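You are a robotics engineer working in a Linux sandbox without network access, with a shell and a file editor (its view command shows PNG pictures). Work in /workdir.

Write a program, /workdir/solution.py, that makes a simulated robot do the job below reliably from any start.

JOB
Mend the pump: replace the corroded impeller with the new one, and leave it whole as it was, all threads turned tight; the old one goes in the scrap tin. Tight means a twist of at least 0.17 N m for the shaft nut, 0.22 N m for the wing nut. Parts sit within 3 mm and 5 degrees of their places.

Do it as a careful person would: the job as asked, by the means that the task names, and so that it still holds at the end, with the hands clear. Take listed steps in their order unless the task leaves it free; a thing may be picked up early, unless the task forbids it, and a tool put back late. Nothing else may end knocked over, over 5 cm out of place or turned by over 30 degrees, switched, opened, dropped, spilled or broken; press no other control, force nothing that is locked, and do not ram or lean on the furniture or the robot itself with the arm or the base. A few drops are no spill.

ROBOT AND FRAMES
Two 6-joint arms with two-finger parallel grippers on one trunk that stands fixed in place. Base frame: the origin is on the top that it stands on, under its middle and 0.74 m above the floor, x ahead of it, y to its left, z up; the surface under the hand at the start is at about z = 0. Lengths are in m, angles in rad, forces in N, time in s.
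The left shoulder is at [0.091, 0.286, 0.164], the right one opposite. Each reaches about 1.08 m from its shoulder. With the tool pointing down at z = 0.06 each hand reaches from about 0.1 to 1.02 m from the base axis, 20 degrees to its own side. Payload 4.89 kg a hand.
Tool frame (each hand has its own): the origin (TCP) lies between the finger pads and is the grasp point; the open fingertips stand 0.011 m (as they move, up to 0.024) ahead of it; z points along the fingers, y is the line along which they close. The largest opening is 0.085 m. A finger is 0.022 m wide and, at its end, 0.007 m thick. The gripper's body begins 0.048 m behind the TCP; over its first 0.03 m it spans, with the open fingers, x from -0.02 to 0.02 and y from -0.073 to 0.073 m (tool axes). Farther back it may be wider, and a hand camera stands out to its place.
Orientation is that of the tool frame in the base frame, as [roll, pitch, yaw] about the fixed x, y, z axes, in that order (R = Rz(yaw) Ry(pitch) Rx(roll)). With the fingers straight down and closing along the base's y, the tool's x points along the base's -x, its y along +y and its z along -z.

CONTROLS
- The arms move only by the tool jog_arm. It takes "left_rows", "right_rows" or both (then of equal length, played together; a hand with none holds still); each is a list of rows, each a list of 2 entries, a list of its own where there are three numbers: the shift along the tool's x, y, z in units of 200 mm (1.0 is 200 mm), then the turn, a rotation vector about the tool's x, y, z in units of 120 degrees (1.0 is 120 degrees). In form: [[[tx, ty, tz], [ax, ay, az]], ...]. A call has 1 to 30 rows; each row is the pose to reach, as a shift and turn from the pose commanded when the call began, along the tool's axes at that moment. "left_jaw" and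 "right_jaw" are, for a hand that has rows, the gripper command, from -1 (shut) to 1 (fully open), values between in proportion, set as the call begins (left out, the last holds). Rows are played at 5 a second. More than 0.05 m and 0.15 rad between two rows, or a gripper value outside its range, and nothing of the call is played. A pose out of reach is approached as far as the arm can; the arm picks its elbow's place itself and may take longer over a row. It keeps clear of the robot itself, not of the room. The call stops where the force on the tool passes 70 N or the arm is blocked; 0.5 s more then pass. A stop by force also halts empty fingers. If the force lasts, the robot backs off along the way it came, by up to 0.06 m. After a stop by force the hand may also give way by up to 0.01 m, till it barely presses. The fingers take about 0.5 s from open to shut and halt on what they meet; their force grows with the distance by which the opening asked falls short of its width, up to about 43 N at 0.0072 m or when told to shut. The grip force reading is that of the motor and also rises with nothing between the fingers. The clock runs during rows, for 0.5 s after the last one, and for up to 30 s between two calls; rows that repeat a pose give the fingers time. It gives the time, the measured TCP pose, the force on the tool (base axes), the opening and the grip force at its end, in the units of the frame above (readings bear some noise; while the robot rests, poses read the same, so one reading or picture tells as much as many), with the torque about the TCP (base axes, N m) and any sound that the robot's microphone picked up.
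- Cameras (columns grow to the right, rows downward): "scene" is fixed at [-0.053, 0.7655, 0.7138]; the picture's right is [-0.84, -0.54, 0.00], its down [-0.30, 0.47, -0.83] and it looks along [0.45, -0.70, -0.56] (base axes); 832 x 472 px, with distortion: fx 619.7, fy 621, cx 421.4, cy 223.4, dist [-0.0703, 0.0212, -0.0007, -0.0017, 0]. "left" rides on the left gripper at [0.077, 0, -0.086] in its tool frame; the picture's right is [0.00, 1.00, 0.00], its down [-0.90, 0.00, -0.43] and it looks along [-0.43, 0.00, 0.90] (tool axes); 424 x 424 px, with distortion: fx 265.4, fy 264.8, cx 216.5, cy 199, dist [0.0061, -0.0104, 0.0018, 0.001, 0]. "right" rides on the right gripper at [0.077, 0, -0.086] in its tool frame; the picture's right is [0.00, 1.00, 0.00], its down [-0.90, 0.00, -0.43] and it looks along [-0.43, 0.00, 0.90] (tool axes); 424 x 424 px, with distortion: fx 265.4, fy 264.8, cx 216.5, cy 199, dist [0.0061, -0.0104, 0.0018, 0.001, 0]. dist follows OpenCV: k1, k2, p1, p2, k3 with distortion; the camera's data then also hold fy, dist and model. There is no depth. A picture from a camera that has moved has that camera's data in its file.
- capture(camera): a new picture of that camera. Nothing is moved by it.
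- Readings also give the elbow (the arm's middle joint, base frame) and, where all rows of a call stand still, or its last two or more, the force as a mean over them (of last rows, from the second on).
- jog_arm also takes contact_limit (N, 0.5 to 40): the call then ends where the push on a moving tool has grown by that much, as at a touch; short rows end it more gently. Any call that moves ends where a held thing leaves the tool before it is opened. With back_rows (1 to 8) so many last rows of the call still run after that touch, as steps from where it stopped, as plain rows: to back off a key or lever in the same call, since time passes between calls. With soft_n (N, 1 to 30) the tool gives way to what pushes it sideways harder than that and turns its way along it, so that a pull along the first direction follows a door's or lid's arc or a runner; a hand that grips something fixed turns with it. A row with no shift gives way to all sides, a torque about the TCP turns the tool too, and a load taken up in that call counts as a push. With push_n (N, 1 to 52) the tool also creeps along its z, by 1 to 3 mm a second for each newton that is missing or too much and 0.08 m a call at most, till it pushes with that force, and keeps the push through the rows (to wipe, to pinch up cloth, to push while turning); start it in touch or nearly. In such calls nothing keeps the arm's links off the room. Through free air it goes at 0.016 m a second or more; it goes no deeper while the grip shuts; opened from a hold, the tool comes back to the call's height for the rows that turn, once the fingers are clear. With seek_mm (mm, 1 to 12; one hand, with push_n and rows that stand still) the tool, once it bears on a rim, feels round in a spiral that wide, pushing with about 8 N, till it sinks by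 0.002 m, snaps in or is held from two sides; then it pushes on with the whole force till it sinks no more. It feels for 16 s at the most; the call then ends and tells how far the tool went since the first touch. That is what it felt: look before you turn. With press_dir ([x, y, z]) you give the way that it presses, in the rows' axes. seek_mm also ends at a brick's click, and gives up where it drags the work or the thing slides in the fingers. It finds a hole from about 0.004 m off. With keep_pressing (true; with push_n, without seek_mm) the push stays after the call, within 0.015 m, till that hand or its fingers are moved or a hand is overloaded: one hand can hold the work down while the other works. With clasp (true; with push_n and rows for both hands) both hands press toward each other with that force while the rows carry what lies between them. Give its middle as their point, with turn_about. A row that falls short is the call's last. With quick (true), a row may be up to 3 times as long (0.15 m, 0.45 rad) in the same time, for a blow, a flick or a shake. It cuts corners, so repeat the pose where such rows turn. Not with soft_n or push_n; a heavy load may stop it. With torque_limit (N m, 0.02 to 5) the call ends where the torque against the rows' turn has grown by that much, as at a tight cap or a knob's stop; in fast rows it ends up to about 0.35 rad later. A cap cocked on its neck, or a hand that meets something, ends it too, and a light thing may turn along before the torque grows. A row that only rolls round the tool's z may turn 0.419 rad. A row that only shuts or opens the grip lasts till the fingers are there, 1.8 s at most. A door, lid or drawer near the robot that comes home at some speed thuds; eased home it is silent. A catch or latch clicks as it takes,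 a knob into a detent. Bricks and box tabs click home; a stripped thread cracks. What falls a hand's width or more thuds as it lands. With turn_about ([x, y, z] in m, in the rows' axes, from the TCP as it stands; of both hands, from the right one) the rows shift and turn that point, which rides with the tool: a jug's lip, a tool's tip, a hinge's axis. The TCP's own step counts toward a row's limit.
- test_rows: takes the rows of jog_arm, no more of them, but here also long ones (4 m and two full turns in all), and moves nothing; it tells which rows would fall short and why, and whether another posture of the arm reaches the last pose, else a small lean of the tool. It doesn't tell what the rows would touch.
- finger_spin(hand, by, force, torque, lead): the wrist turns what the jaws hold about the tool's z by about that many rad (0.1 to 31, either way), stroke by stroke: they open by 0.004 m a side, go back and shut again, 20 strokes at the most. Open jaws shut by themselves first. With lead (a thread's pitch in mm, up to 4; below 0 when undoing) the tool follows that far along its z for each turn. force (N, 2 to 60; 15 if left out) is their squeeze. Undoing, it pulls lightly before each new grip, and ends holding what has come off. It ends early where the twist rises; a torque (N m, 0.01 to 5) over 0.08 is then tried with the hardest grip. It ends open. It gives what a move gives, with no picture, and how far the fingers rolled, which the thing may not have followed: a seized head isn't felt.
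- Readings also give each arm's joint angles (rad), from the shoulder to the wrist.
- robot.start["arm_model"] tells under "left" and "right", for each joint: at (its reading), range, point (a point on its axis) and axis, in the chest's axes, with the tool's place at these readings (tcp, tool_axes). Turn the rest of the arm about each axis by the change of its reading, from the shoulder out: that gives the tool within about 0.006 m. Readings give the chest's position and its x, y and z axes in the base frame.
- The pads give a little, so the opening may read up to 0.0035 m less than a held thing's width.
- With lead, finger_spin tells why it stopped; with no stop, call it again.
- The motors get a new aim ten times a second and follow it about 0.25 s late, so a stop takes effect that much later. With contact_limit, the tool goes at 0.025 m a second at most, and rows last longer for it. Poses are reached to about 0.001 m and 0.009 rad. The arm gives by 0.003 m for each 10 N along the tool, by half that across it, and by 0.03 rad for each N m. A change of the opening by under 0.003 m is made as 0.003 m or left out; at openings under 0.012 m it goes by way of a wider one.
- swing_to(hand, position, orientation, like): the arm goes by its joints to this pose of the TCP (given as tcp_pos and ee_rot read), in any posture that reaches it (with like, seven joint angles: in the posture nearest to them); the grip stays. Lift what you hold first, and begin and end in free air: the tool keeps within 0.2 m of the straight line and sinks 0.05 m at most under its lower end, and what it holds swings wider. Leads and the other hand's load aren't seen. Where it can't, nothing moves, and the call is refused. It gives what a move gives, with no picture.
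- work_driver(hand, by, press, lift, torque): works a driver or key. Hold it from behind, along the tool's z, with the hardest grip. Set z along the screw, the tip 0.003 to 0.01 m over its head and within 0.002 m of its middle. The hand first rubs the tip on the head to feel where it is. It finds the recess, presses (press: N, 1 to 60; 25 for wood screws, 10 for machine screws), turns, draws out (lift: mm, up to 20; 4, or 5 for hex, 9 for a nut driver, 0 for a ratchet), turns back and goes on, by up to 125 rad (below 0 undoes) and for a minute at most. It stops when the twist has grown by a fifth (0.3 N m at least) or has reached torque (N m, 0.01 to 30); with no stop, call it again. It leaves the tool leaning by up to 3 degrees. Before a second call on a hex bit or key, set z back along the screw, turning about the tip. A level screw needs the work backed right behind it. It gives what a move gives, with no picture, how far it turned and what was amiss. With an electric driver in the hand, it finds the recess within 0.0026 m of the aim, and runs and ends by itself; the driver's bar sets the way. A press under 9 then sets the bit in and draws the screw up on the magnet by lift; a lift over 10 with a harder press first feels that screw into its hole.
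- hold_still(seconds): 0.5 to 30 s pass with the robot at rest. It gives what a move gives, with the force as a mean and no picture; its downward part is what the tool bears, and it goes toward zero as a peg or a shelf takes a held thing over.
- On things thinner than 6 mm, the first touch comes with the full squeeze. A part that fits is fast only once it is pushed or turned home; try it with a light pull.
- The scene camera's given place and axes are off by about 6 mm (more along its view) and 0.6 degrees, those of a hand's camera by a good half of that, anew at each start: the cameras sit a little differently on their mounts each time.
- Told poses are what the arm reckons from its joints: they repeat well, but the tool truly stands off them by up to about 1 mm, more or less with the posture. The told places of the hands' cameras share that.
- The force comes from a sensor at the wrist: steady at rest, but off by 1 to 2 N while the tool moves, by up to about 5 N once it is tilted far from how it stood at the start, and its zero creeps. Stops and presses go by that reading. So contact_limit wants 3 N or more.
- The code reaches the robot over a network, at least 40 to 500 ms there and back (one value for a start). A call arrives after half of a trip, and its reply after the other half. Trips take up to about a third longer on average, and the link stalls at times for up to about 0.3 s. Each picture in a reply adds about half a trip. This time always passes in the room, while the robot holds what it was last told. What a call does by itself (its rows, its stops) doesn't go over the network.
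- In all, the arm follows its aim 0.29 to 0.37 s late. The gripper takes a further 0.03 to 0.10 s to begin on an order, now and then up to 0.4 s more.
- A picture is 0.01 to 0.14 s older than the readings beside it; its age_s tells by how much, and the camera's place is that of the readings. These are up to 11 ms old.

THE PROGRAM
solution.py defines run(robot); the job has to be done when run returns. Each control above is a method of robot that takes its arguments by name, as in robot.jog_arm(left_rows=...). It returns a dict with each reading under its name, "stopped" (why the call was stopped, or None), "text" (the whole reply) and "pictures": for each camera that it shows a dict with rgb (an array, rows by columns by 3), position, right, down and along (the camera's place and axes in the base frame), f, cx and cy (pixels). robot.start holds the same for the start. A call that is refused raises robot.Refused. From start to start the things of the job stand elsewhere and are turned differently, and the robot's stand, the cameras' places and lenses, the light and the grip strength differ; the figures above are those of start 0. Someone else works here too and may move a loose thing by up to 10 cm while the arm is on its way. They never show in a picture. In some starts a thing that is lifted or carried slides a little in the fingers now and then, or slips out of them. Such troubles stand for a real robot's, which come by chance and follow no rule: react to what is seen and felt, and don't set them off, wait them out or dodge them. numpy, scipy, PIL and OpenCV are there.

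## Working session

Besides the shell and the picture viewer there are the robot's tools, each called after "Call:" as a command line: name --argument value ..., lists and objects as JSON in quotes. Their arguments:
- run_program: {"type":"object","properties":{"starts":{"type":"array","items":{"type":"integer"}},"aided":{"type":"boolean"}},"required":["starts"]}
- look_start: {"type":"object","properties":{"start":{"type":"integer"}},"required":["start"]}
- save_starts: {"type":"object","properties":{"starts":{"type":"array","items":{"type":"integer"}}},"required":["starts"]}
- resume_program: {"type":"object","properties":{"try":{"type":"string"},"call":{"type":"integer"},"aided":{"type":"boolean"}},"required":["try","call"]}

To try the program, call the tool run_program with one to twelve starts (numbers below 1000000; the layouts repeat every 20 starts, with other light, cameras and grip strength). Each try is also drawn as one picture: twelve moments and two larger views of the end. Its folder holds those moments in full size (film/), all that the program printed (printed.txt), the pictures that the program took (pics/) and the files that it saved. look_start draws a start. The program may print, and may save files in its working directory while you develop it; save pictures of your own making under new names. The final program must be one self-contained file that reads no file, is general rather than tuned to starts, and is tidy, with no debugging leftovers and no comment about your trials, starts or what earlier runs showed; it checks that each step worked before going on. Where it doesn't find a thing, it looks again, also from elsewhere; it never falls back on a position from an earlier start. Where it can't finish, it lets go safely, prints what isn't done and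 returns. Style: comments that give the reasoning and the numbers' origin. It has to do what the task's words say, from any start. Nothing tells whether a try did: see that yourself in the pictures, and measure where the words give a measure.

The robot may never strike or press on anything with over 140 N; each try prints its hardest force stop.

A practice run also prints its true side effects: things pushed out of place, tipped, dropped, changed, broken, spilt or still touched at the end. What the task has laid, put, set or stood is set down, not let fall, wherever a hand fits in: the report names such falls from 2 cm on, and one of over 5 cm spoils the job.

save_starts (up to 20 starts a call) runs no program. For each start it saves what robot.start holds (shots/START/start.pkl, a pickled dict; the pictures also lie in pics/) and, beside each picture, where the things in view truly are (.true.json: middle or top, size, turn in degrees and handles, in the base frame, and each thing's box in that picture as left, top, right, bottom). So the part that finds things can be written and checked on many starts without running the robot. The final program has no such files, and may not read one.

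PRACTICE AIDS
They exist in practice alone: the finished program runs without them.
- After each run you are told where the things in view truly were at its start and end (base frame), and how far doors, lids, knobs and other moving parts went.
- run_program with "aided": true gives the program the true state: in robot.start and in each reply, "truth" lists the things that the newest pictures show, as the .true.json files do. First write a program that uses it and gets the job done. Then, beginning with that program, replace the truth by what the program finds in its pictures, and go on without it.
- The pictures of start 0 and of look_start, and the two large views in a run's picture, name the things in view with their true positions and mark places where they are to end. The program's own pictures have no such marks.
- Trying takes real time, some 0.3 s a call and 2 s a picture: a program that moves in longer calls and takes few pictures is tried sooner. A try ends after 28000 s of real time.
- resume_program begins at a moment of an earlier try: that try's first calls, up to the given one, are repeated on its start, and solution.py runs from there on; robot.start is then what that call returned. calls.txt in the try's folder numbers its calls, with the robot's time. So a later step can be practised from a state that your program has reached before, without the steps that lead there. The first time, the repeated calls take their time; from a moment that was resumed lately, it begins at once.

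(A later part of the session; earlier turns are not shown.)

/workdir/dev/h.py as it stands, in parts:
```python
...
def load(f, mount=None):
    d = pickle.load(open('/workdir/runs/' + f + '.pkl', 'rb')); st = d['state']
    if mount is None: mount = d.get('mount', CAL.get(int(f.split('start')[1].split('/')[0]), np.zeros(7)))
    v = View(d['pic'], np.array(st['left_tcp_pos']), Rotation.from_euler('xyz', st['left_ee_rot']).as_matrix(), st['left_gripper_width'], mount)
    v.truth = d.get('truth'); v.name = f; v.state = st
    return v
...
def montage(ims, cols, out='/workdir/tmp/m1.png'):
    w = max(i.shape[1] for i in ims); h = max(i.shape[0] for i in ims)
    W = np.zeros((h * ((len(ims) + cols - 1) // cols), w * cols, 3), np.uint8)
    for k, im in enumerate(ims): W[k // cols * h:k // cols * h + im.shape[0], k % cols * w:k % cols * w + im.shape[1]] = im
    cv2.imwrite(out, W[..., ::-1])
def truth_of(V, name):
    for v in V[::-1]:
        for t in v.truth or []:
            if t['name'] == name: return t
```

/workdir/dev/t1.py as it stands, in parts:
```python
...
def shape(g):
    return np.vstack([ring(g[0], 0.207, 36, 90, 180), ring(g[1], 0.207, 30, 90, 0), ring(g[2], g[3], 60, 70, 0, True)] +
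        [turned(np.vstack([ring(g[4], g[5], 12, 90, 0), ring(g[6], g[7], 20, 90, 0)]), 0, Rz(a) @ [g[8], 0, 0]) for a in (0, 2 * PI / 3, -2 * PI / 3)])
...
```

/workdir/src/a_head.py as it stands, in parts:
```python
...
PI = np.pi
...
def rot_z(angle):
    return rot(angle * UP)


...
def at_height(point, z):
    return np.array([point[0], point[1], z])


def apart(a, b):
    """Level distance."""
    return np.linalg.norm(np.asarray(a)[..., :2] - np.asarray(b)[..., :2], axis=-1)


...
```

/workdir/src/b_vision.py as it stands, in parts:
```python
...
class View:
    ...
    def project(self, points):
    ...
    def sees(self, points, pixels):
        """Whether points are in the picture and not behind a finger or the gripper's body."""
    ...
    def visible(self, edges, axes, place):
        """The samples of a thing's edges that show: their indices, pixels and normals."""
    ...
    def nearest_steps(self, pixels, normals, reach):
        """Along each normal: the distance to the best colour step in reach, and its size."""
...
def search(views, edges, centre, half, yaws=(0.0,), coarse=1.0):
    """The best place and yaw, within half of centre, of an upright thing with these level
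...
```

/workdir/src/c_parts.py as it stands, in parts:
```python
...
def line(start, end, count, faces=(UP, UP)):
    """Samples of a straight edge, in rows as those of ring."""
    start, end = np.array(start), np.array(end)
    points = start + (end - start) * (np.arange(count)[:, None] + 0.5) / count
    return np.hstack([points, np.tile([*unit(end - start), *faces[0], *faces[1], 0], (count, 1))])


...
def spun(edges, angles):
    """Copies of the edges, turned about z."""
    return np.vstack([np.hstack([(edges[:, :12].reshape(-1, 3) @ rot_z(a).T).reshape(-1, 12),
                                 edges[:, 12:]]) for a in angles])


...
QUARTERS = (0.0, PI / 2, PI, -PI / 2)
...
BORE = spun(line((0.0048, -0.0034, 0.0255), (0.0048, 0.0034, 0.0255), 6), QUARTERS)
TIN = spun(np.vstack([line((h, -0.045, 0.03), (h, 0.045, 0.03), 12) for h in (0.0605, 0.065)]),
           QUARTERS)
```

View /workdir/tmp/m1.png

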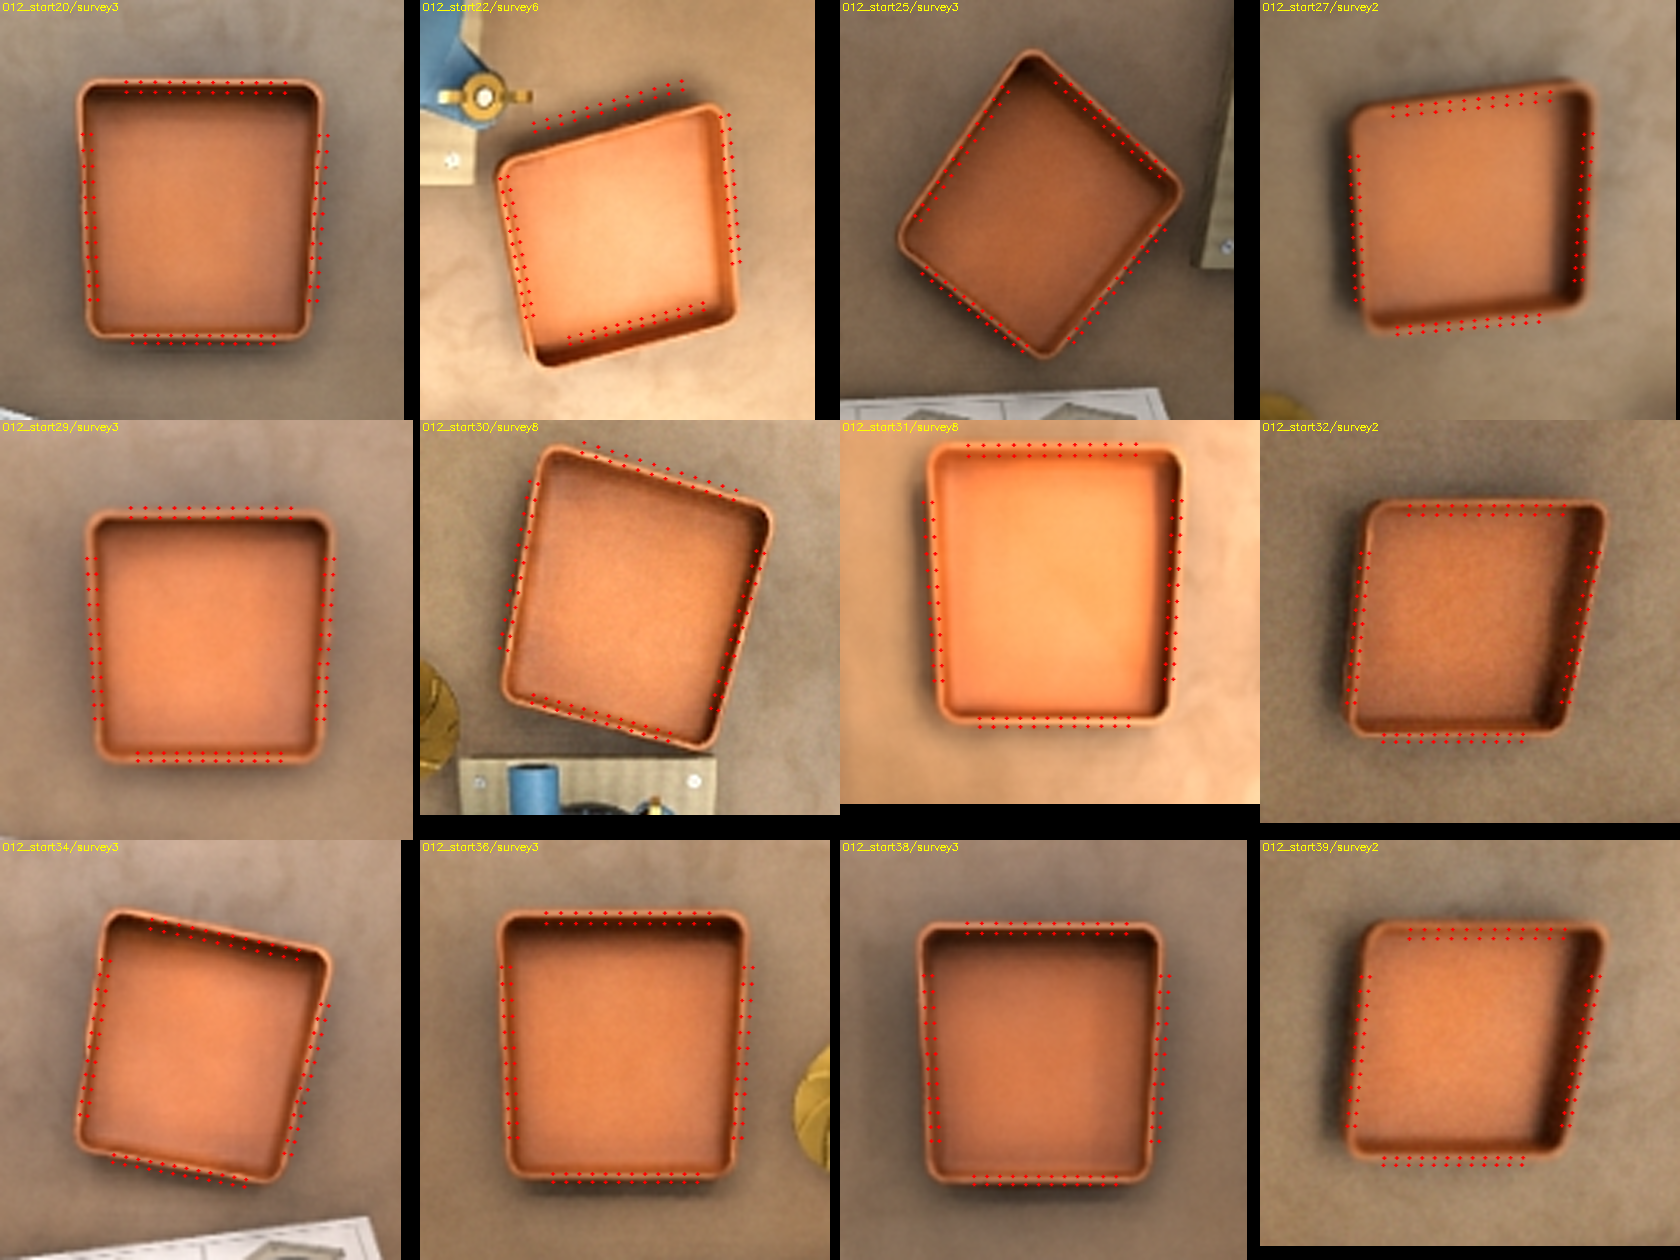

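```bash
cd /workdir; cat > dev/t6.py <<'E'
from h import *
import h
cal = pickle.load(open('cal12.pkl', 'rb'))
def tin(a, b, z): return spun(np.vstack([line((h, -0.05, z), (h, 0.05, z), 12) for h in (a, b)]), QUARTERS)
D = {s: [load('012_start%d/survey%d' % (s, i), x[3:]) for i in range(9)] for s, x in cal.items()}
def ef(G, k):
    def f(image):
        step = (cv2.Sobel(image, -1, 1, 0) + 1j * cv2.Sobel(image, -1, 0, 1)) / 8
        m = (np.abs(step) ** 2).sum(-1)
        return (step ** 2).sum(-1) / ((cv2.dilate(m, np.ones((k, k))) if k else m) + G ** 2)
    return f
for G, k in [(3, 0), (6, 0), (3, 3), (5, 3), (3, 5)]:
    h.edge_field = ef(G, k)
    for a, b, z in [(0.0605, 0.065, 0.03), (0.061, 0.064, 0.03)]:
        e = []; e2 = []
        for s, S in D.items():
            p, y = search(S, tin(a, b, z), np.array([0.3, 0.05, 0.0]), 0.45, np.arange(0, 90, 4) * PI / 180, 1.2)
            e.append(apart(p, truth_of(S, 'scrap tin')['top']) * 1000)
        print(G, k, a, b, np.round(e, 1))
E
cd dev; python t6.py; cat > t7.py <<'E'
from h import *
cal = pickle.load(open('cal12.pkl', 'rb'))
for s in (20, 25, 30, 32, 36):
    S = [load('012_start%d/survey%d' % (s, i), cal[s][3:]) for i in range(9)]
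    t = truth_of(S, 'scrap tin'); p = at_height(t['top'], 0); y = np.radians(t['yaw'])
    for z in (0.026, 0.028, 0.03, 0.032):
        sc = []
        for hh in np.arange(0.055, 0.069, 0.001):
            E = spun(line((hh, -0.045, z), (hh, 0.045, z), 12), QUARTERS); g = []
            for v in S:
                i, uv, n = v.visible(E, rot_z(y), p)
                if len(i): g.extend(v.nearest_steps(uv, n, 0.5)[1])
            sc.append(np.mean(np.minimum(g, 25)))
        print(s, z, np.round(sc))
E
python t7.py
```

```text
3 0 0.0605 0.065 [2.8 2.6 6.1 1.7 4.3 3.5 2.3 2.4 1.9 2.3 7.1 2.9]
3 0 0.061 0.064 [2.8 2.6 3.7 1.7 4.3 1.8 2.3 2.4 1.9 2.3 7.1 2.9]
6 0 0.0605 0.065 [0.6 2.6 6.1 1.7 4.3 3.5 2.3 2.4 1.9 2.3 7.1 2.9]
6 0 0.061 0.064 [0.6 2.6 3.7 1.7 4.3 1.8 2.3 2.4 1.9 2.3 7.1 2.9]
3 3 0.0605 0.065 [15.1 16.1  5.1 16.6  6.6 15.1 17.9  2.4 11.6 15.1  7.1 17.8]
3 3 0.061 0.064 [15.1  2.6  3.7 16.6  6.6  1.8  2.3  2.4 11.6  2.3  7.1  2.9]
5 3 0.0605 0.065 [15.1 16.1  5.1 16.6  6.6 15.1  3.8  2.4 11.6 15.1  7.1 17.8]
5 3 0.061 0.064 [15.1  2.6  3.7 16.6  6.6  1.8  2.3  2.4 11.6  2.3  7.1  2.9]
3 5 0.0605 0.065 [ 0.6 13.9  6.1 16.6  6.6 17.4  3.8  2.4 14.  12.6  7.1 17.8]
3 5 0.061 0.064 [ 0.6  2.6  3.7 16.6  6.6  1.8  2.3  2.4 11.6  2.3  7.1  2.9]
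20 0.026 [ 4.  6.  6.  6.  5.  5.  7. 15. 17. 19. 17. 13.  8.  6.  5.]
20 0.028 [ 4.  5.  5.  5.  5.  5.  8. 14. 19. 20. 17. 12.  7.  5.  3.]
20 0.03 [ 4.  5.  5.  5.  5.  6. 14. 16. 17. 18. 18. 14.  8.  4.  2.]
20 0.032 [ 4.  4.  4.  5.  5.  9. 17. 16. 14. 15. 18. 14.  9.  2.  1.]
25 0.026 [ 3.  4.  4.  3.  2.  6. 11. 15. 13. 15. 14. 15. 10.  4.  3.]
25 0.028 [ 4.  3.  3.  3.  2.  7. 14. 17. 11.  8. 15. 17. 11.  3.  1.]
25 0.03 [ 3.  2.  3.  3.  3. 10. 16. 17.  7.  6. 17. 16. 11.  1.  0.]
25 0.032 [ 2.  2.  3.  4.  7. 11. 16. 13.  7.  7. 14. 16. 10.  3.  0.]
30 0.026 [ 4.  5.  6.  6.  5.  4.  8. 12. 20. 21. 18. 11.  8.  4.  2.]
30 0.028 [ 4.  5.  5.  6.  5.  5.  9. 14. 19. 21. 16. 10.  6.  4.  2.]
30 0.03 [ 4.  5.  5.  6.  6.  6. 13. 15. 17. 18. 16. 11.  5.  4.  2.]
30 0.032 [ 5.  5.  5.  6.  7.  9. 14. 16. 14. 14. 15.  9.  5.  3.  2.]
32 0.026 [ 3.  3.  2.  2.  2.  4.  7. 15. 15. 17. 16. 14.  8.  5.  4.]
32 0.028 [ 2.  3.  2.  2.  3.  5. 11. 14. 16. 10. 17. 16. 12.  4.  3.]
32 0.03 [ 2.  2.  2.  2.  5. 11. 13. 13.  8.  9. 17. 18. 12.  2.  0.]
32 0.032 [ 2.  3.  2.  4.  8. 12. 13. 11.  7.  8. 15. 18. 11.  4.  1.]
36 0.026 [ 5.  5.  5.  5.  2.  4.  7. 15. 18. 18. 17. 13.  6.  3.  1.]
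36 0.028 [ 5.  4.  5.  5.  3.  5. 11. 17. 14. 14. 16. 13.  6.  3.  1.]
36 0.03 [ 4.  4.  6.  5.  4.  7. 14. 15. 12. 12. 14. 12.  6.  2.  1.]
36 0.032 [ 3.  5.  6.  7.  5.  9. 14. 14. 10. 12. 12. 10.  5.  4.  1.]
```

```bash
cd /workdir; sed -i 's/line((h, -0.045, 0.03), (h, 0.045, 0.03), 12) for h in (0.0605, 0.065)/line((h, -0.05, 0.031), (h, 0.05, 0.031), 12) for h in (0.0615, 0.0653)/' src/c_parts.py; cat > dev/t8.py <<'E'
from h import *
cal = pickle.load(open('cal12.pkl', 'rb'))
def bench_mask(v):
    r, g, b = np.moveaxis(cv2.GaussianBlur(v.image, (0, 0), 1.0) + 1, -1, 0)
    warm = (r - b) / r; 
    mask = (warm > 0.14) & (r > g * 1.02) & (g > b * 1.0) & (r > 55)
    return cv2.morphologyEx(mask.astype(np.uint8), cv2.MORPH_OPEN, np.ones((9, 9), np.uint8)) > 0
ims = []
for s, x in cal.items():
    for i in (2, 6):
        v = load('012_start%d/survey%d' % (s, i), x[3:])
        m = bench_mask(v); im = v.rgb.copy(); im[~m] = im[~m] * [0.6, 0.6, 0.6] + [0, 100, 100]
        ims.append(cv2.resize(im, (320, 320)))
montage(ims, 6)
E
cd dev; python t8.py
```

```text
(no output)
```

View /workdir/tmp/m1.png

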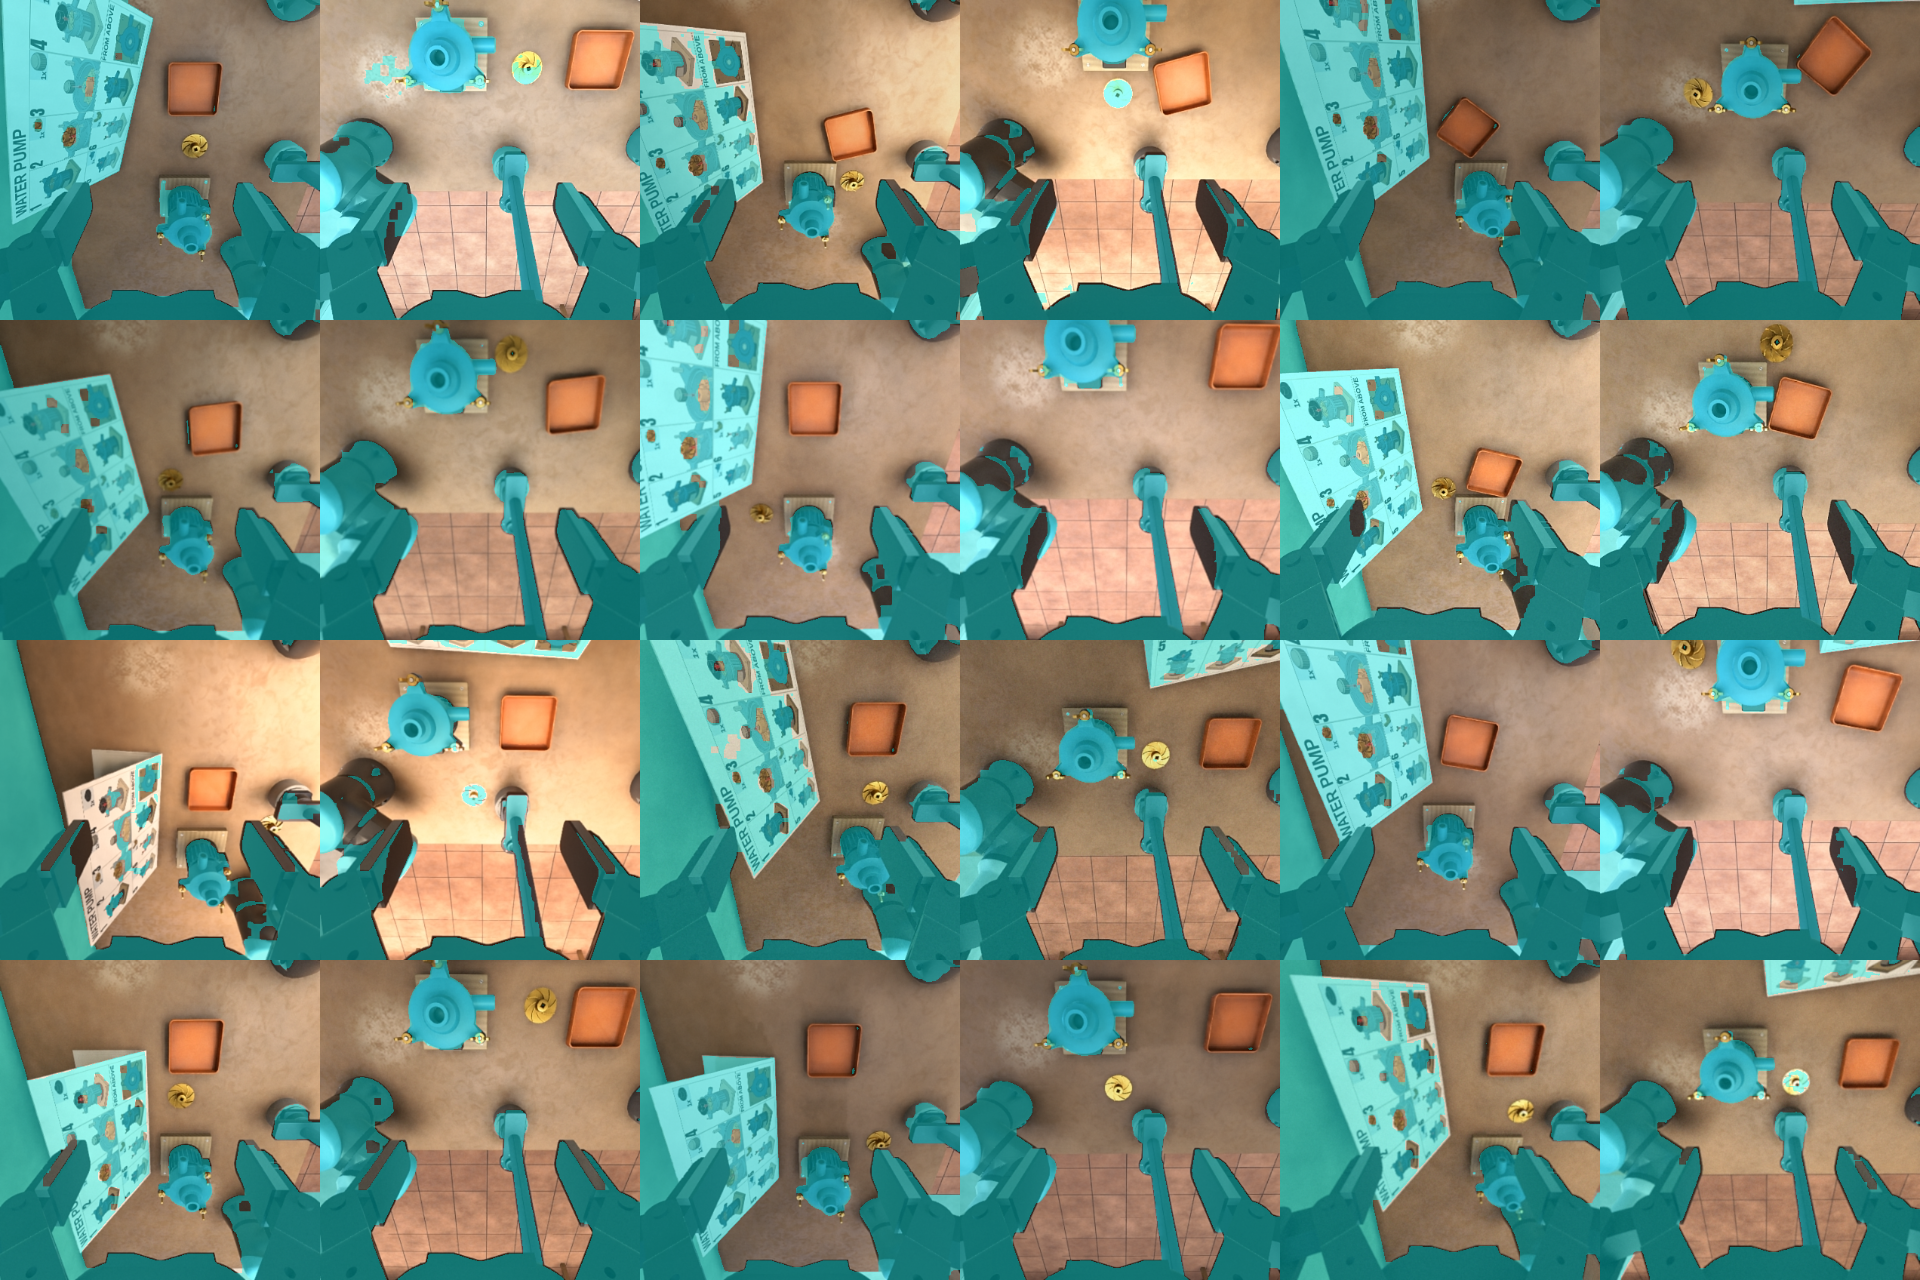

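```bash
cd /workdir; cat > dev/t8.py <<'E'
from h import *
cal = pickle.load(open('cal12.pkl', 'rb'))
def bench_mask(v):
    soft = cv2.GaussianBlur(v.image, (0, 0), 1.0) + 10
    red, green, blue = np.moveaxis(soft, -1, 0)
    warmth = 1 - blue / red
    brown = (warmth > 0.1) & (red > green) & (green > blue) & (red > 65)
    brown &= warmth > 0.6 * np.median(warmth[brown])
    log = np.log(soft)
    rough = np.sqrt((cv2.Sobel(log, -1, 1, 0) ** 2 + cv2.Sobel(log, -1, 0, 1) ** 2).mean(-1)) / 8
    plain = cv2.morphologyEx((brown & (rough < 0.035)).astype(np.uint8), cv2.MORPH_OPEN, np.ones((5, 5), np.uint8))
    _, labels, stats, _ = cv2.connectedComponentsWithStats(plain, connectivity=4)
    big = stats[:, 4] > 3000; big[0] = False
    return big[labels]
def heights(S, cell=0.01):
    xs, ys, zs = np.arange(-0.15, 0.8, cell), np.arange(-0.5, 0.75, cell), np.arange(0, 0.3, 0.02)
    P = np.stack(np.meshgrid(xs, ys, zs, indexing='ij'), -1)
    free = np.zeros(P.shape[:3], bool)
    for v in S:
        uv = v.project(P); ok = v.sees(P, uv); m = bench_mask(v)
        col, row = np.round(uv[ok]).astype(int).T
        free[ok] |= m[row, col]
    free[..., -1] = True
    return zs[free.argmax(-1)]
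ims = []; maps = []
for s, x in cal.items():
    S = [load('012_start%d/survey%d' % (s, i), x[3:]) for i in range(9)]
    for i in (2, 6):
        v = S[i]
        m = bench_mask(v); im = v.rgb.copy(); im[~m] = im[~m] * [0.6, 0.6, 0.6] + [0, 100, 100]
        ims.append(cv2.resize(im, (320, 320)))
    t0 = time.time(); H = heights(S); print(time.time() - t0)
    im = cv2.applyColorMap((H[::-1, ::-1] / 0.28 * 255).astype(np.uint8), cv2.COLORMAP_JET)[..., ::-1]
    im = cv2.resize(im, None, fx=3.5, fy=3.5, interpolation=cv2.INTER_NEAREST)
    t = truth_of(S, 'leaflet'); R = rot_z(np.radians(t['yaw']))
    pts = np.array([R @ [a * 0.21, b * 0.0965, 0] + t['centre'] for a, b in [(1, 1), (1, -1), (-1, -1), (-1, 1)]])
    cv2.polylines(im, [np.c_[(0.745 - pts[:, 1]) * 350, (0.795 - pts[:, 0]) * 350].astype(np.int32)], True, (255, 255, 255))
    cv2.putText(im, str(s), (2, 14), 0, 0.5, (255, 255, 255)); maps.append(im)
montage(ims, 6); montage(maps, 4, '/workdir/tmp/m2.png')
E
cd dev; python t8.py | tail -1
```

```text
0.20591402053833008
```

View /workdir/tmp/m2.png

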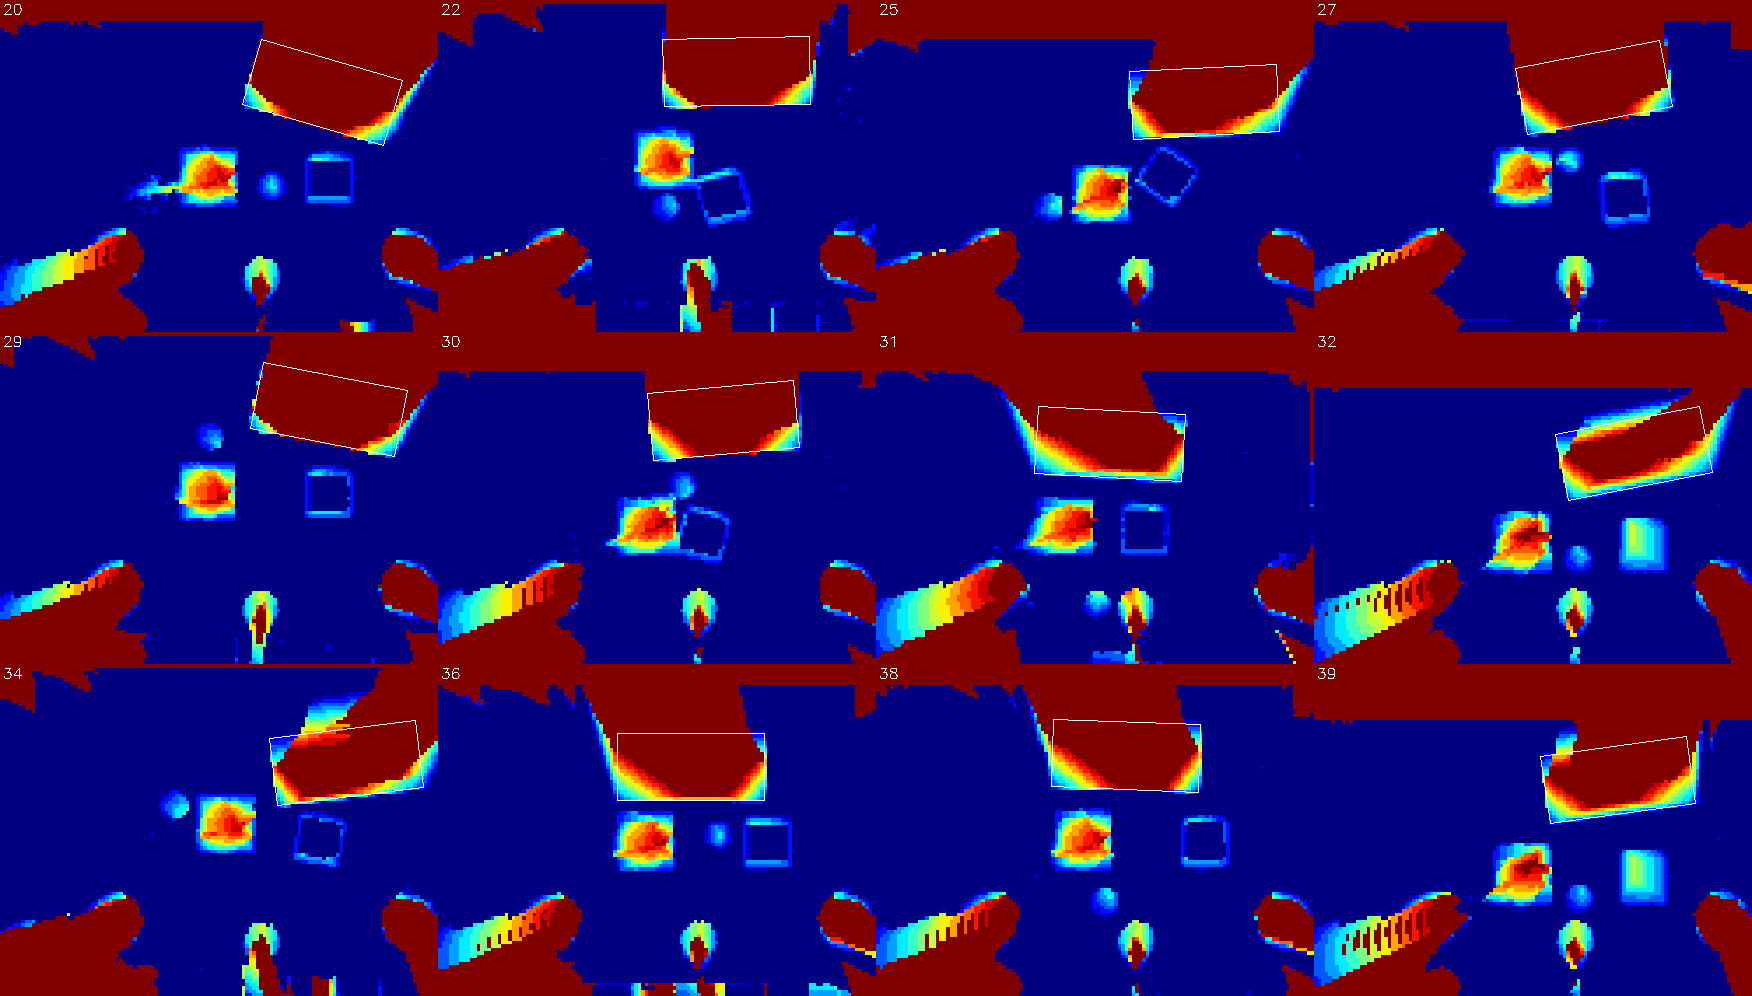

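```bash
cd /workdir; cat dev/showreach.py; ls runs/007_start12; cat dev/e6.py; head -c 5000 runs/007_start12/printed.txt; python - <<'E'
import json,glob,numpy as np
for s in range(20):
    T={}
    for f in glob.glob('/workdir/shots/%d/pics/*.true.json'%s):
        for t in json.load(open(f))['things']: T.setdefault(t['name'],t)
    g=lambda n:T.get(n,{}).get('centre',T.get(n,{}).get('top',[0,0]))[:2]
    c=np.array(g('pump cover'))-[0.014,0]
    print(s,'pump',c.round(3),'imp',g('new impeller'),'tin',g('scrap tin'),'leaf',g('leaflet'),'r_stud %.3f'%np.linalg.norm(c+[-0.037,0.064]-[0.06,0.42]))
E
```

```text
import pickle,re,sys
for d in sys.argv[1:]:
    res=pickle.load(open(d+'/reach.pkl','rb')); print(d)
    cur=None
    for (xy,yaw),t in res.items():
        if xy!=cur: print('\n',str(xy).ljust(16),end=''); cur=xy
        if 'every' in t: s='ok'
        else:
            m=re.search(r'row (\d): ([^;(]*)',t); s=m.group(1)+m.group(2).replace('the arm would meet','').replace('at its end','').replace('the ','').strip()[:12]
        print(s.ljust(14),end='')
    print()
calls.txt
film
film.png
parked.pkl
parked.png
pics
printed.txt
reach.pkl
solution.py
def run(robot):
    b = Bot(robot)
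    main, other = (b.L, b.Rr) if robot.start['left_tcp_pos'][0] > 0.52 else (b.Rr, b.L)
    sg = 1 if other.name == 'left' else -1
    arc(other, sg * np.radians(125)); other.show('parked'); print(other.q)
    b.snap('scene', 'parked')
    A = main
    A.move([0.36, 0.1, 0.32], 0); A.show('main')
    res = {}
    t0 = time.time()
    pts = [(0.019, 0.112), (0.112, 0.091), (0.203, 0.252), (0.135, -0.048), (0.126, -0.012), (0.498, 0.146), (0.395, 0.25), (0.191, -0.122), (0.23, -0.295), (0.18, -0.195), (0.151, -0.061), (0.33, -0.195),
           (0.3, 0.35), (0.4, 0.35), (0.45, 0.3), (0.2, 0.33), (0.35, 0.5), (0.5, 0.5)]
    for xy in pts:
        out = []
        for yaw in (-PI * 0.75, -PI / 2, -PI / 4, 0, PI / 4, PI / 2, PI * 0.75, PI):
            r = test(A, [([*xy, 0.28], down(yaw / 2)), ([*xy, 0.28], down(yaw)), ([*xy, 0.03], down(yaw))])
            out.append(r['text']); res[xy, yaw] = r['text']
    for xy in [(0.153, 0.214), (0.203, 0.264), (0.153, 0.086), (0.414, 0.15), (0.303, 0.214), (0.203, -0.014), (0.19, 0.15)]:
        for yaw in (-PI * 0.75, -PI / 2, -PI / 4, 0, PI / 4, PI / 2, PI * 0.75, PI):
            r = test(A, [([*xy, 0.28], down(yaw / 2)), ([*xy, 0.28], down(yaw)), ([*xy, 0.18], down(yaw))])
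            res[xy, yaw] = r['text']
    print(r, time.time() - t0)
    pickle.dump(res, open('reach.pkl', 'wb'))
    A.grip(0.085); A.show()
   TEXT ['the left upper arm leant on something, up to 48 N', 'stops so far: 1']
parked     #1 t=1.4 p [0.4353 0.4207 0.4601] yaw 0.365 m-c [0.  0.  0.1] [0. 0. 0.] F [0.1 0.3 0.4] T [-0.03 -0.01  0.  ] w 0.0852 gf 0.0 stopped in row 4 (left hand): the arm was blocked (upper arm on something outside); the commanded pose is now the measured one
[-0.374 -0.279  0.     1.51   1.218  1.56  -0.009]
   TEXT ['the left upper arm leant on something, up to 10 N', 'stops so far: 1']
main       #3 t=3.8 p [0.3596 0.1    0.3194] yaw 0.000 m-c [-0.4 -0.  -0.6] [-2. -2.  1.] F [ 0.6  0.1 -0.7] T [0.   0.09 0.  ] w 0.0852 gf 0.1 
{'stopped': None, 'text': 'every row is in reach', 'every row is in reach': '', 'truth': [{'name': 'new impeller', 'centre': [0.146, -0.009, 0.013], 'size': [0.076, 0.076, 0.026], 'yaw': 173.0, 'tilt': 0, 'foot_top_z': [0.0, 0.026]}, {'name': 'pump cover', 'centre': [0.204, 0.15, 0.181], 'size': [0.15, 0.141, 0.052], 'yaw': -90.0, 'tilt': 0, 'foot_top_z': [0.155, 0.207]}, {'name': 'wing nut', 'centre': [0.264, 0.15, 0.174], 'size': [0.036, 0.018, 0.022], 'yaw': -90.0, 'tilt': 0, 'foot_top_z': [0.163, 0.185]}, {'name': 'wing nut', 'centre': [0.153, 0.214, 0.174], 'size': [0.036, 0.018, 0.022], 'yaw': -116.0, 'tilt': 0, 'foot_top_z': [0.163, 0.185]}, {'name': 'wing nut', 'centre': [0.153, 0.086, 0.174], 'size': [0.036, 0.018, 0.022], 'yaw': -90.0, 'tilt': 0, 'foot_top_z': [0.163, 0.185]}, {'name': 'scrap tin', 'top': [0.18, -0.195, 0.004], 'size': [0.118, 0.118], 'yaw': -90.0}, {'name': 'leaflet', 'centre': [0.447, -0.17, 0.133], 'size': [0.42, 0.193, 0.265], 'yaw': -79.0, 'tilt': 0, 'foot_top_z': [0.0, 0.265]}], 'pictures':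 {}} 213.68190240859985
   TEXT ['the left upper arm leant on something, up to 8 N', 'stops so far: 1']
           #4 t=55.2 p [0.3596 0.0999 0.3194] yaw 0.000 m-c [-0.4 -0.1 -0.6] [1. 0. 1.] F [-0.1 -0.2 -0.5] T [ 0.05 -0.03  0.  ] w 0.0852 gf 0.0 
0 pump [0.29 0.15] imp [0.264, -0.03] tin [0.28, -0.195] leaf [0.531, -0.176] r_stud 0.282
1 pump [0.24 0.05] imp [0.191, -0.122] tin [0.23, -0.295] leaf [0.452, -0.285] r_stud 0.338
2 pump [0.34 0.1 ] imp [0.203, 0.095] tin [0.227, -0.069] leaf [0.59, -0.11] r_stud 0.353
3 pump [0.29 0.15] imp [0.137, -0.023] tin [0.28, -0.195] leaf [0.586, -0.143] r_stud 0.282
4 pump [0.34 0.15] imp [0.392, 0.001] tin [0.33, -0.195] leaf [0.592, -0.18] r_stud 0.319
5 pump [0.24 0.1 ] imp [0.203, 0.252] tin [0.289, -0.088] leaf [0.504, -0.194] r_stud 0.293
6 pump [0.29 0.1 ] imp [0.316, -0.064] tin [0.28, -0.245] leaf [0.544, -0.056] r_stud 0.321
7 pump [0.29 0.15] imp [0.34, 0.016] tin [0.225, -0.144] leaf [0.545, -0.054] r_stud 0.282
8 pump [0.29 0.1 ] imp [0.301, -0.103] tin [0.151, -0.061] leaf [0.565, -0.03] r_stud 0.321
9 pump [0.34 0.15] imp [0.498, 0.146] tin [0.33, -0.195] leaf [0.573, -0.195] r_stud 0.319
10 pump [0.24 0.15] imp [0.358, 0.048] tin [0.212, -0.011] leaf [0.542, -0.071] r_stud 0.251
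11 pump [0.24 0.2 ] imp [0.019, 0.112] tin [0.226, -0.023] leaf [0.475, 0.076] r_stud 0.212
12 pump [0.19 0.15] imp [0.146, -0.009] tin [0.18, -0.195] leaf [0.447, -0.17] r_stud 0.226
13 pump [0.29 0.15] imp [0.329, -0.003] tin [0.202, -0.138] leaf [0.538, -0.07] r_stud 0.282
14 pump [0.34 0.1 ] imp [0.395, 0.25] tin [0.291, -0.165] leaf [0.511, -0.245] r_stud 0.353
15 pump [0.29 0.1 ] imp [0.135, -0.048] tin [0.298, -0.143] leaf [0.524, -0.223] r_stud 0.321
16 pump [0.29 0.15] imp [0.308, -0.056] tin [0.28, -0.195] leaf [0.501, 0.023] r_stud 0.282
17 pump [0.29 0.15] imp [0.207, -0.032] tin [0.28, -0.195] leaf [0.56, -0.046] r_stud 0.282
18 pump [0.29 0.15] imp [0.112, 0.091] tin [0.28, -0.195] leaf [0.533, 0.03] r_stud 0.282
19 pump [0.19 0.15] imp [0.126, -0.012] tin [0, 0] leaf [0.463, -0.124] r_stud 0.226
```

```bash
cd /workdir; python dev/showreach.py runs/007_start0 runs/007_start12; python - <<'E'
import pickle
r=pickle.load(open('/workdir/runs/007_start0/reach.pkl','rb'))
for k,v in r.items():
    if k[0]==(0.203,0.252) and abs(k[1])<0.1: print(k,v)
r=pickle.load(open('/workdir/runs/007_start12/reach.pkl','rb'))
for k,v in r.items():
    if k[0]==(0.203,0.252) and abs(k[1])<0.1: print(k,v)
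s=pickle.load(open('/workdir/shots/0/start.pkl','rb')); print(s.keys()); print(s['arm_model'])
E
```

```text
runs/007_start0

 (0.019, 0.112)  ok            ok            ok            ok            ok            ok            2joint 6      2joint 6      
 (0.112, 0.091)  ok            ok            ok            ok            ok            ok            2joint 6      2joint 6      
 (0.203, 0.252)  3robot's body 3robot's body 3robot's body 3robot's body 3robot's body 3robot's body 3robot's body 2joint 6      
 (0.135, -0.048) ok            ok            ok            ok            ok            ok            2joint 6      2joint 6      
 (0.126, -0.012) ok            ok            ok            ok            ok            ok            2joint 6      2joint 6      
 (0.498, 0.146)  ok            ok            ok            ok            ok            ok            ok            2joint 6      
 (0.395, 0.25)   ok            ok            ok            ok            ok            ok            ok            2joint 6      
 (0.191, -0.122) ok            ok            ok            ok            ok            ok            2joint 6      2joint 6      
 (0.23, -0.295)  ok            ok            ok            ok            ok            ok            2joint 6      2joint 6      
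 (0.18, -0.195)  ok            ok            ok            ok            ok            ok            2joint 6      2joint 6      
 (0.151, -0.061) ok            ok            ok            ok            ok            ok            2joint 6      2joint 6      
 (0.33, -0.195)  ok            ok            ok            ok            ok            ok            2joint 6      2joint 6      
 (0.3, 0.35)     ok            ok            ok            ok            ok            ok            ok            ok            
 (0.4, 0.35)     ok            ok            ok            ok            ok            ok            ok            ok            
 (0.45, 0.3)     ok            ok            ok            ok            ok            ok            ok            3joint 6      
 (0.2, 0.33)     3robot's body 3robot's body 3robot's body 3robot's body 3robot's body 3robot's body 3robot's body 3robot's body 
 (0.35, 0.5)     3joint 6      ok            ok            ok            ok            ok            ok            ok            
 (0.5, 0.5)      ok            ok            ok            ok            ok            ok            ok            ok            
 (0.153, 0.214)  ok            ok            ok            ok            ok            ok            ok            2joint 6      
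 (0.203, 0.264)  ok            ok            ok            ok            ok            ok            ok            2joint 6      
 (0.153, 0.086)  ok            ok            ok            ok            ok            ok            2joint 6      2joint 6      
 (0.414, 0.15)   ok            ok            ok            ok            ok            ok            ok            2joint 6      
 (0.303, 0.214)  ok            ok            ok            ok            ok            ok            ok            2joint 6      
 (0.203, -0.014) ok            ok            ok            ok            ok            ok            2joint 6      2joint 6      
 (0.19, 0.15)    ok            ok            ok            ok            ok            ok            ok            2joint 6      
runs/007_start12

 (0.019, 0.112)  1other arm    1other arm    1other arm    1other arm    1other arm    1other arm    1other arm    1other arm    
 (0.112, 0.091)  2joint 6      ok            ok            ok            ok            ok            ok            ok            
 (0.203, 0.252)  2joint 6      3other arm    3other arm    3other arm    3other arm    3other arm    3other arm    3other arm    
 (0.135, -0.048) 2joint 6      ok            ok            ok            ok            ok            ok            ok            
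 (0.126, -0.012) 2joint 6      ok            ok            ok            ok            ok            ok            ok            
 (0.498, 0.146)  ok            ok            ok            ok            ok            ok            ok            ok            
 (0.395, 0.25)   2joint 6      ok            ok            ok            ok            ok            ok            ok            
 (0.191, -0.122) 3joint 6      ok            ok            ok            ok            ok            ok            ok            
 (0.23, -0.295)  3robot's body 3robot's body 3robot's body 3robot's body 3robot's body 3robot's body 3robot's body 2joint 6      
 (0.18, -0.195)  ok            ok            ok            ok            ok            ok            ok            ok            
 (0.151, -0.061) 2joint 6      ok            ok            ok            ok            ok            ok            ok            
 (0.33, -0.195)  ok            ok            ok            ok            ok            ok            ok            ok            
 (0.3, 0.35)     2joint 6      ok            ok            ok            ok            ok            ok            ok            
 (0.4, 0.35)     2joint 6      ok            ok            ok            ok            ok            ok            ok            
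 (0.45, 0.3)     2joint 6      ok            ok            ok            ok            ok            ok            ok            
 (0.2, 0.33)     2joint 6      3other arm    3other arm    3other arm    3other arm    3other arm    3other arm    3other arm    
 (0.35, 0.5)     1other arm    1other arm    1other arm    1other arm    1other arm    1other arm    1other arm    1other arm    
 (0.5, 0.5)      1other arm    1other arm    1other arm    1other arm    1other arm    1other arm    1other arm    1other arm    
 (0.153, 0.214)  2other arm    1other arm    1other arm    1other arm    1other arm    1other arm    1other arm    1other arm    
 (0.203, 0.264)  2other arm    2other arm    3other arm    3other arm    3other arm    3other arm    2other arm    2other arm    
 (0.153, 0.086)  2joint 6      ok            ok            ok            ok            ok            ok            ok            
 (0.414, 0.15)   2joint 6      ok            ok            ok            ok            ok            ok            ok            
 (0.303, 0.214)  2joint 6      ok            ok            ok            ok            ok            ok            ok            
 (0.203, -0.014) 2joint 6      ok            ok            ok            ok            ok            ok            ok            
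 (0.19, 0.15)    2joint 6      ok            ok            ok            ok            ok            ok            ok            
((0.203, 0.252), 0) left hand would fall short: row 3 (row 3: the arm would meet the robot's body; short by 0.066 m and 0.0 rad; no clear posture reaches the last pose from here; it does with the tool turned by [0.0, 0.262, 0.0] rad about the base axes)
((0.203, 0.252), 0) right hand would fall short: row 3 (row 3: the arm would meet the other arm; short by 0.229 m and 0.0 rad; no clear posture reaches the last pose from here; it does with the tool turned by [0.524, 0.0, 0.0] rad about the base axes)
dict_keys(['stopped', 'text', 't', 'left_tcp_pos', 'left_ee_rot', 'left_ft_force', 'left_wrist_torque', 'left_gripper_width', 'left_grip_force', 'left_joint angles', 'left_elbow', 'right_tcp_pos', 'right_ee_rot', 'right_ft_force', 'right_wrist_torque', 'right_gripper_width', 'right_grip_force', 'right_joint angles', 'right_elbow', 'chest position', 'chest axes', 'pictures', 'arm_model'])
{'left': {'at': [-0.22811, -0.0007, 0.0, 1.40639, 1.40586, 1.57062, -0.22811], 'range': [[-2.96706, 2.96706], [-1.65806, 1.95477], [0.0, 0.0], [0.03491, 2.86234], [-1.15192, 4.76475], [-2.96706, 2.96706], [-3.05433, 3.05433]], 'point': [[0.06, 0.42, 0.0], [0.0912, 0.2856, 0.0], [0.0912, 0.2856, 0.0], [0.0613, 0.4131, 0.425], [0.4379, 0.5006, 0.4894], [0.4667, 0.3769, 0.4894], [0.5641, 0.3995, 0.3895]], 'axis': [[0.0, 0.0, -1.0], [-0.2262, 0.9741, 0.0], [0.0, 0.0, 0.0], [-0.2262, 0.9741, 0.0], [0.2262, -0.9741, 0.0], [0.9741, 0.2262, 0.0002], [-0.0002, 0.0001, 1.0]], 'slides': [False, False, False, False, False, False, False], 'tcp': [0.5641, 0.3995, 0.2474], 'tool_axes': [[-1.0, 0.0, -0.0002], [0.0, 1.0, -0.0001], [0.0002, -0.0001, -1.0]]}, 'right': {'at': [0.46635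, 0.09006, 0.0, 1.3556, 1.44443, 1.5701, 0.46583], 'range': [[-2.96706, 2.96706], [-1.65806, 1.95477], [0.0, 0.0], [0.03491, 2.86234], [-1.15192, 4.76475], [-2.96706, 2.96706], [-3.05433, 3.05433]], 'point': [[0.06, -0.42, 0.0], [-0.0021, -0.2967, 0.0], [-0.0021, -0.2967, 0.0], [0.091, -0.3966, 0.4233], [0.4384, -0.2217, 0.4723], [0.3813, -0.1082, 0.4723], [0.4704, -0.0633, 0.3722]], 'axis': [[0.0, 0.0, 1.0], [-0.4497, 0.8932, 0.0], [0.0, 0.0, 0.0], [-0.4497, 0.8932, 0.0], [0.4497, -0.8932, 0.0], [-0.8932, -0.4497, 0.001], [-0.0012, 0.0001, -1.0]], 'slides': [False, False, False, False, False, False, False], 'tcp': [0.4703, -0.0632, 0.2301], 'tool_axes': [[-1.0, -0.0006, 0.0012], [-0.0006, 1.0, 0.0001], [-0.0012, 0.0001, -1.0]]}}
```

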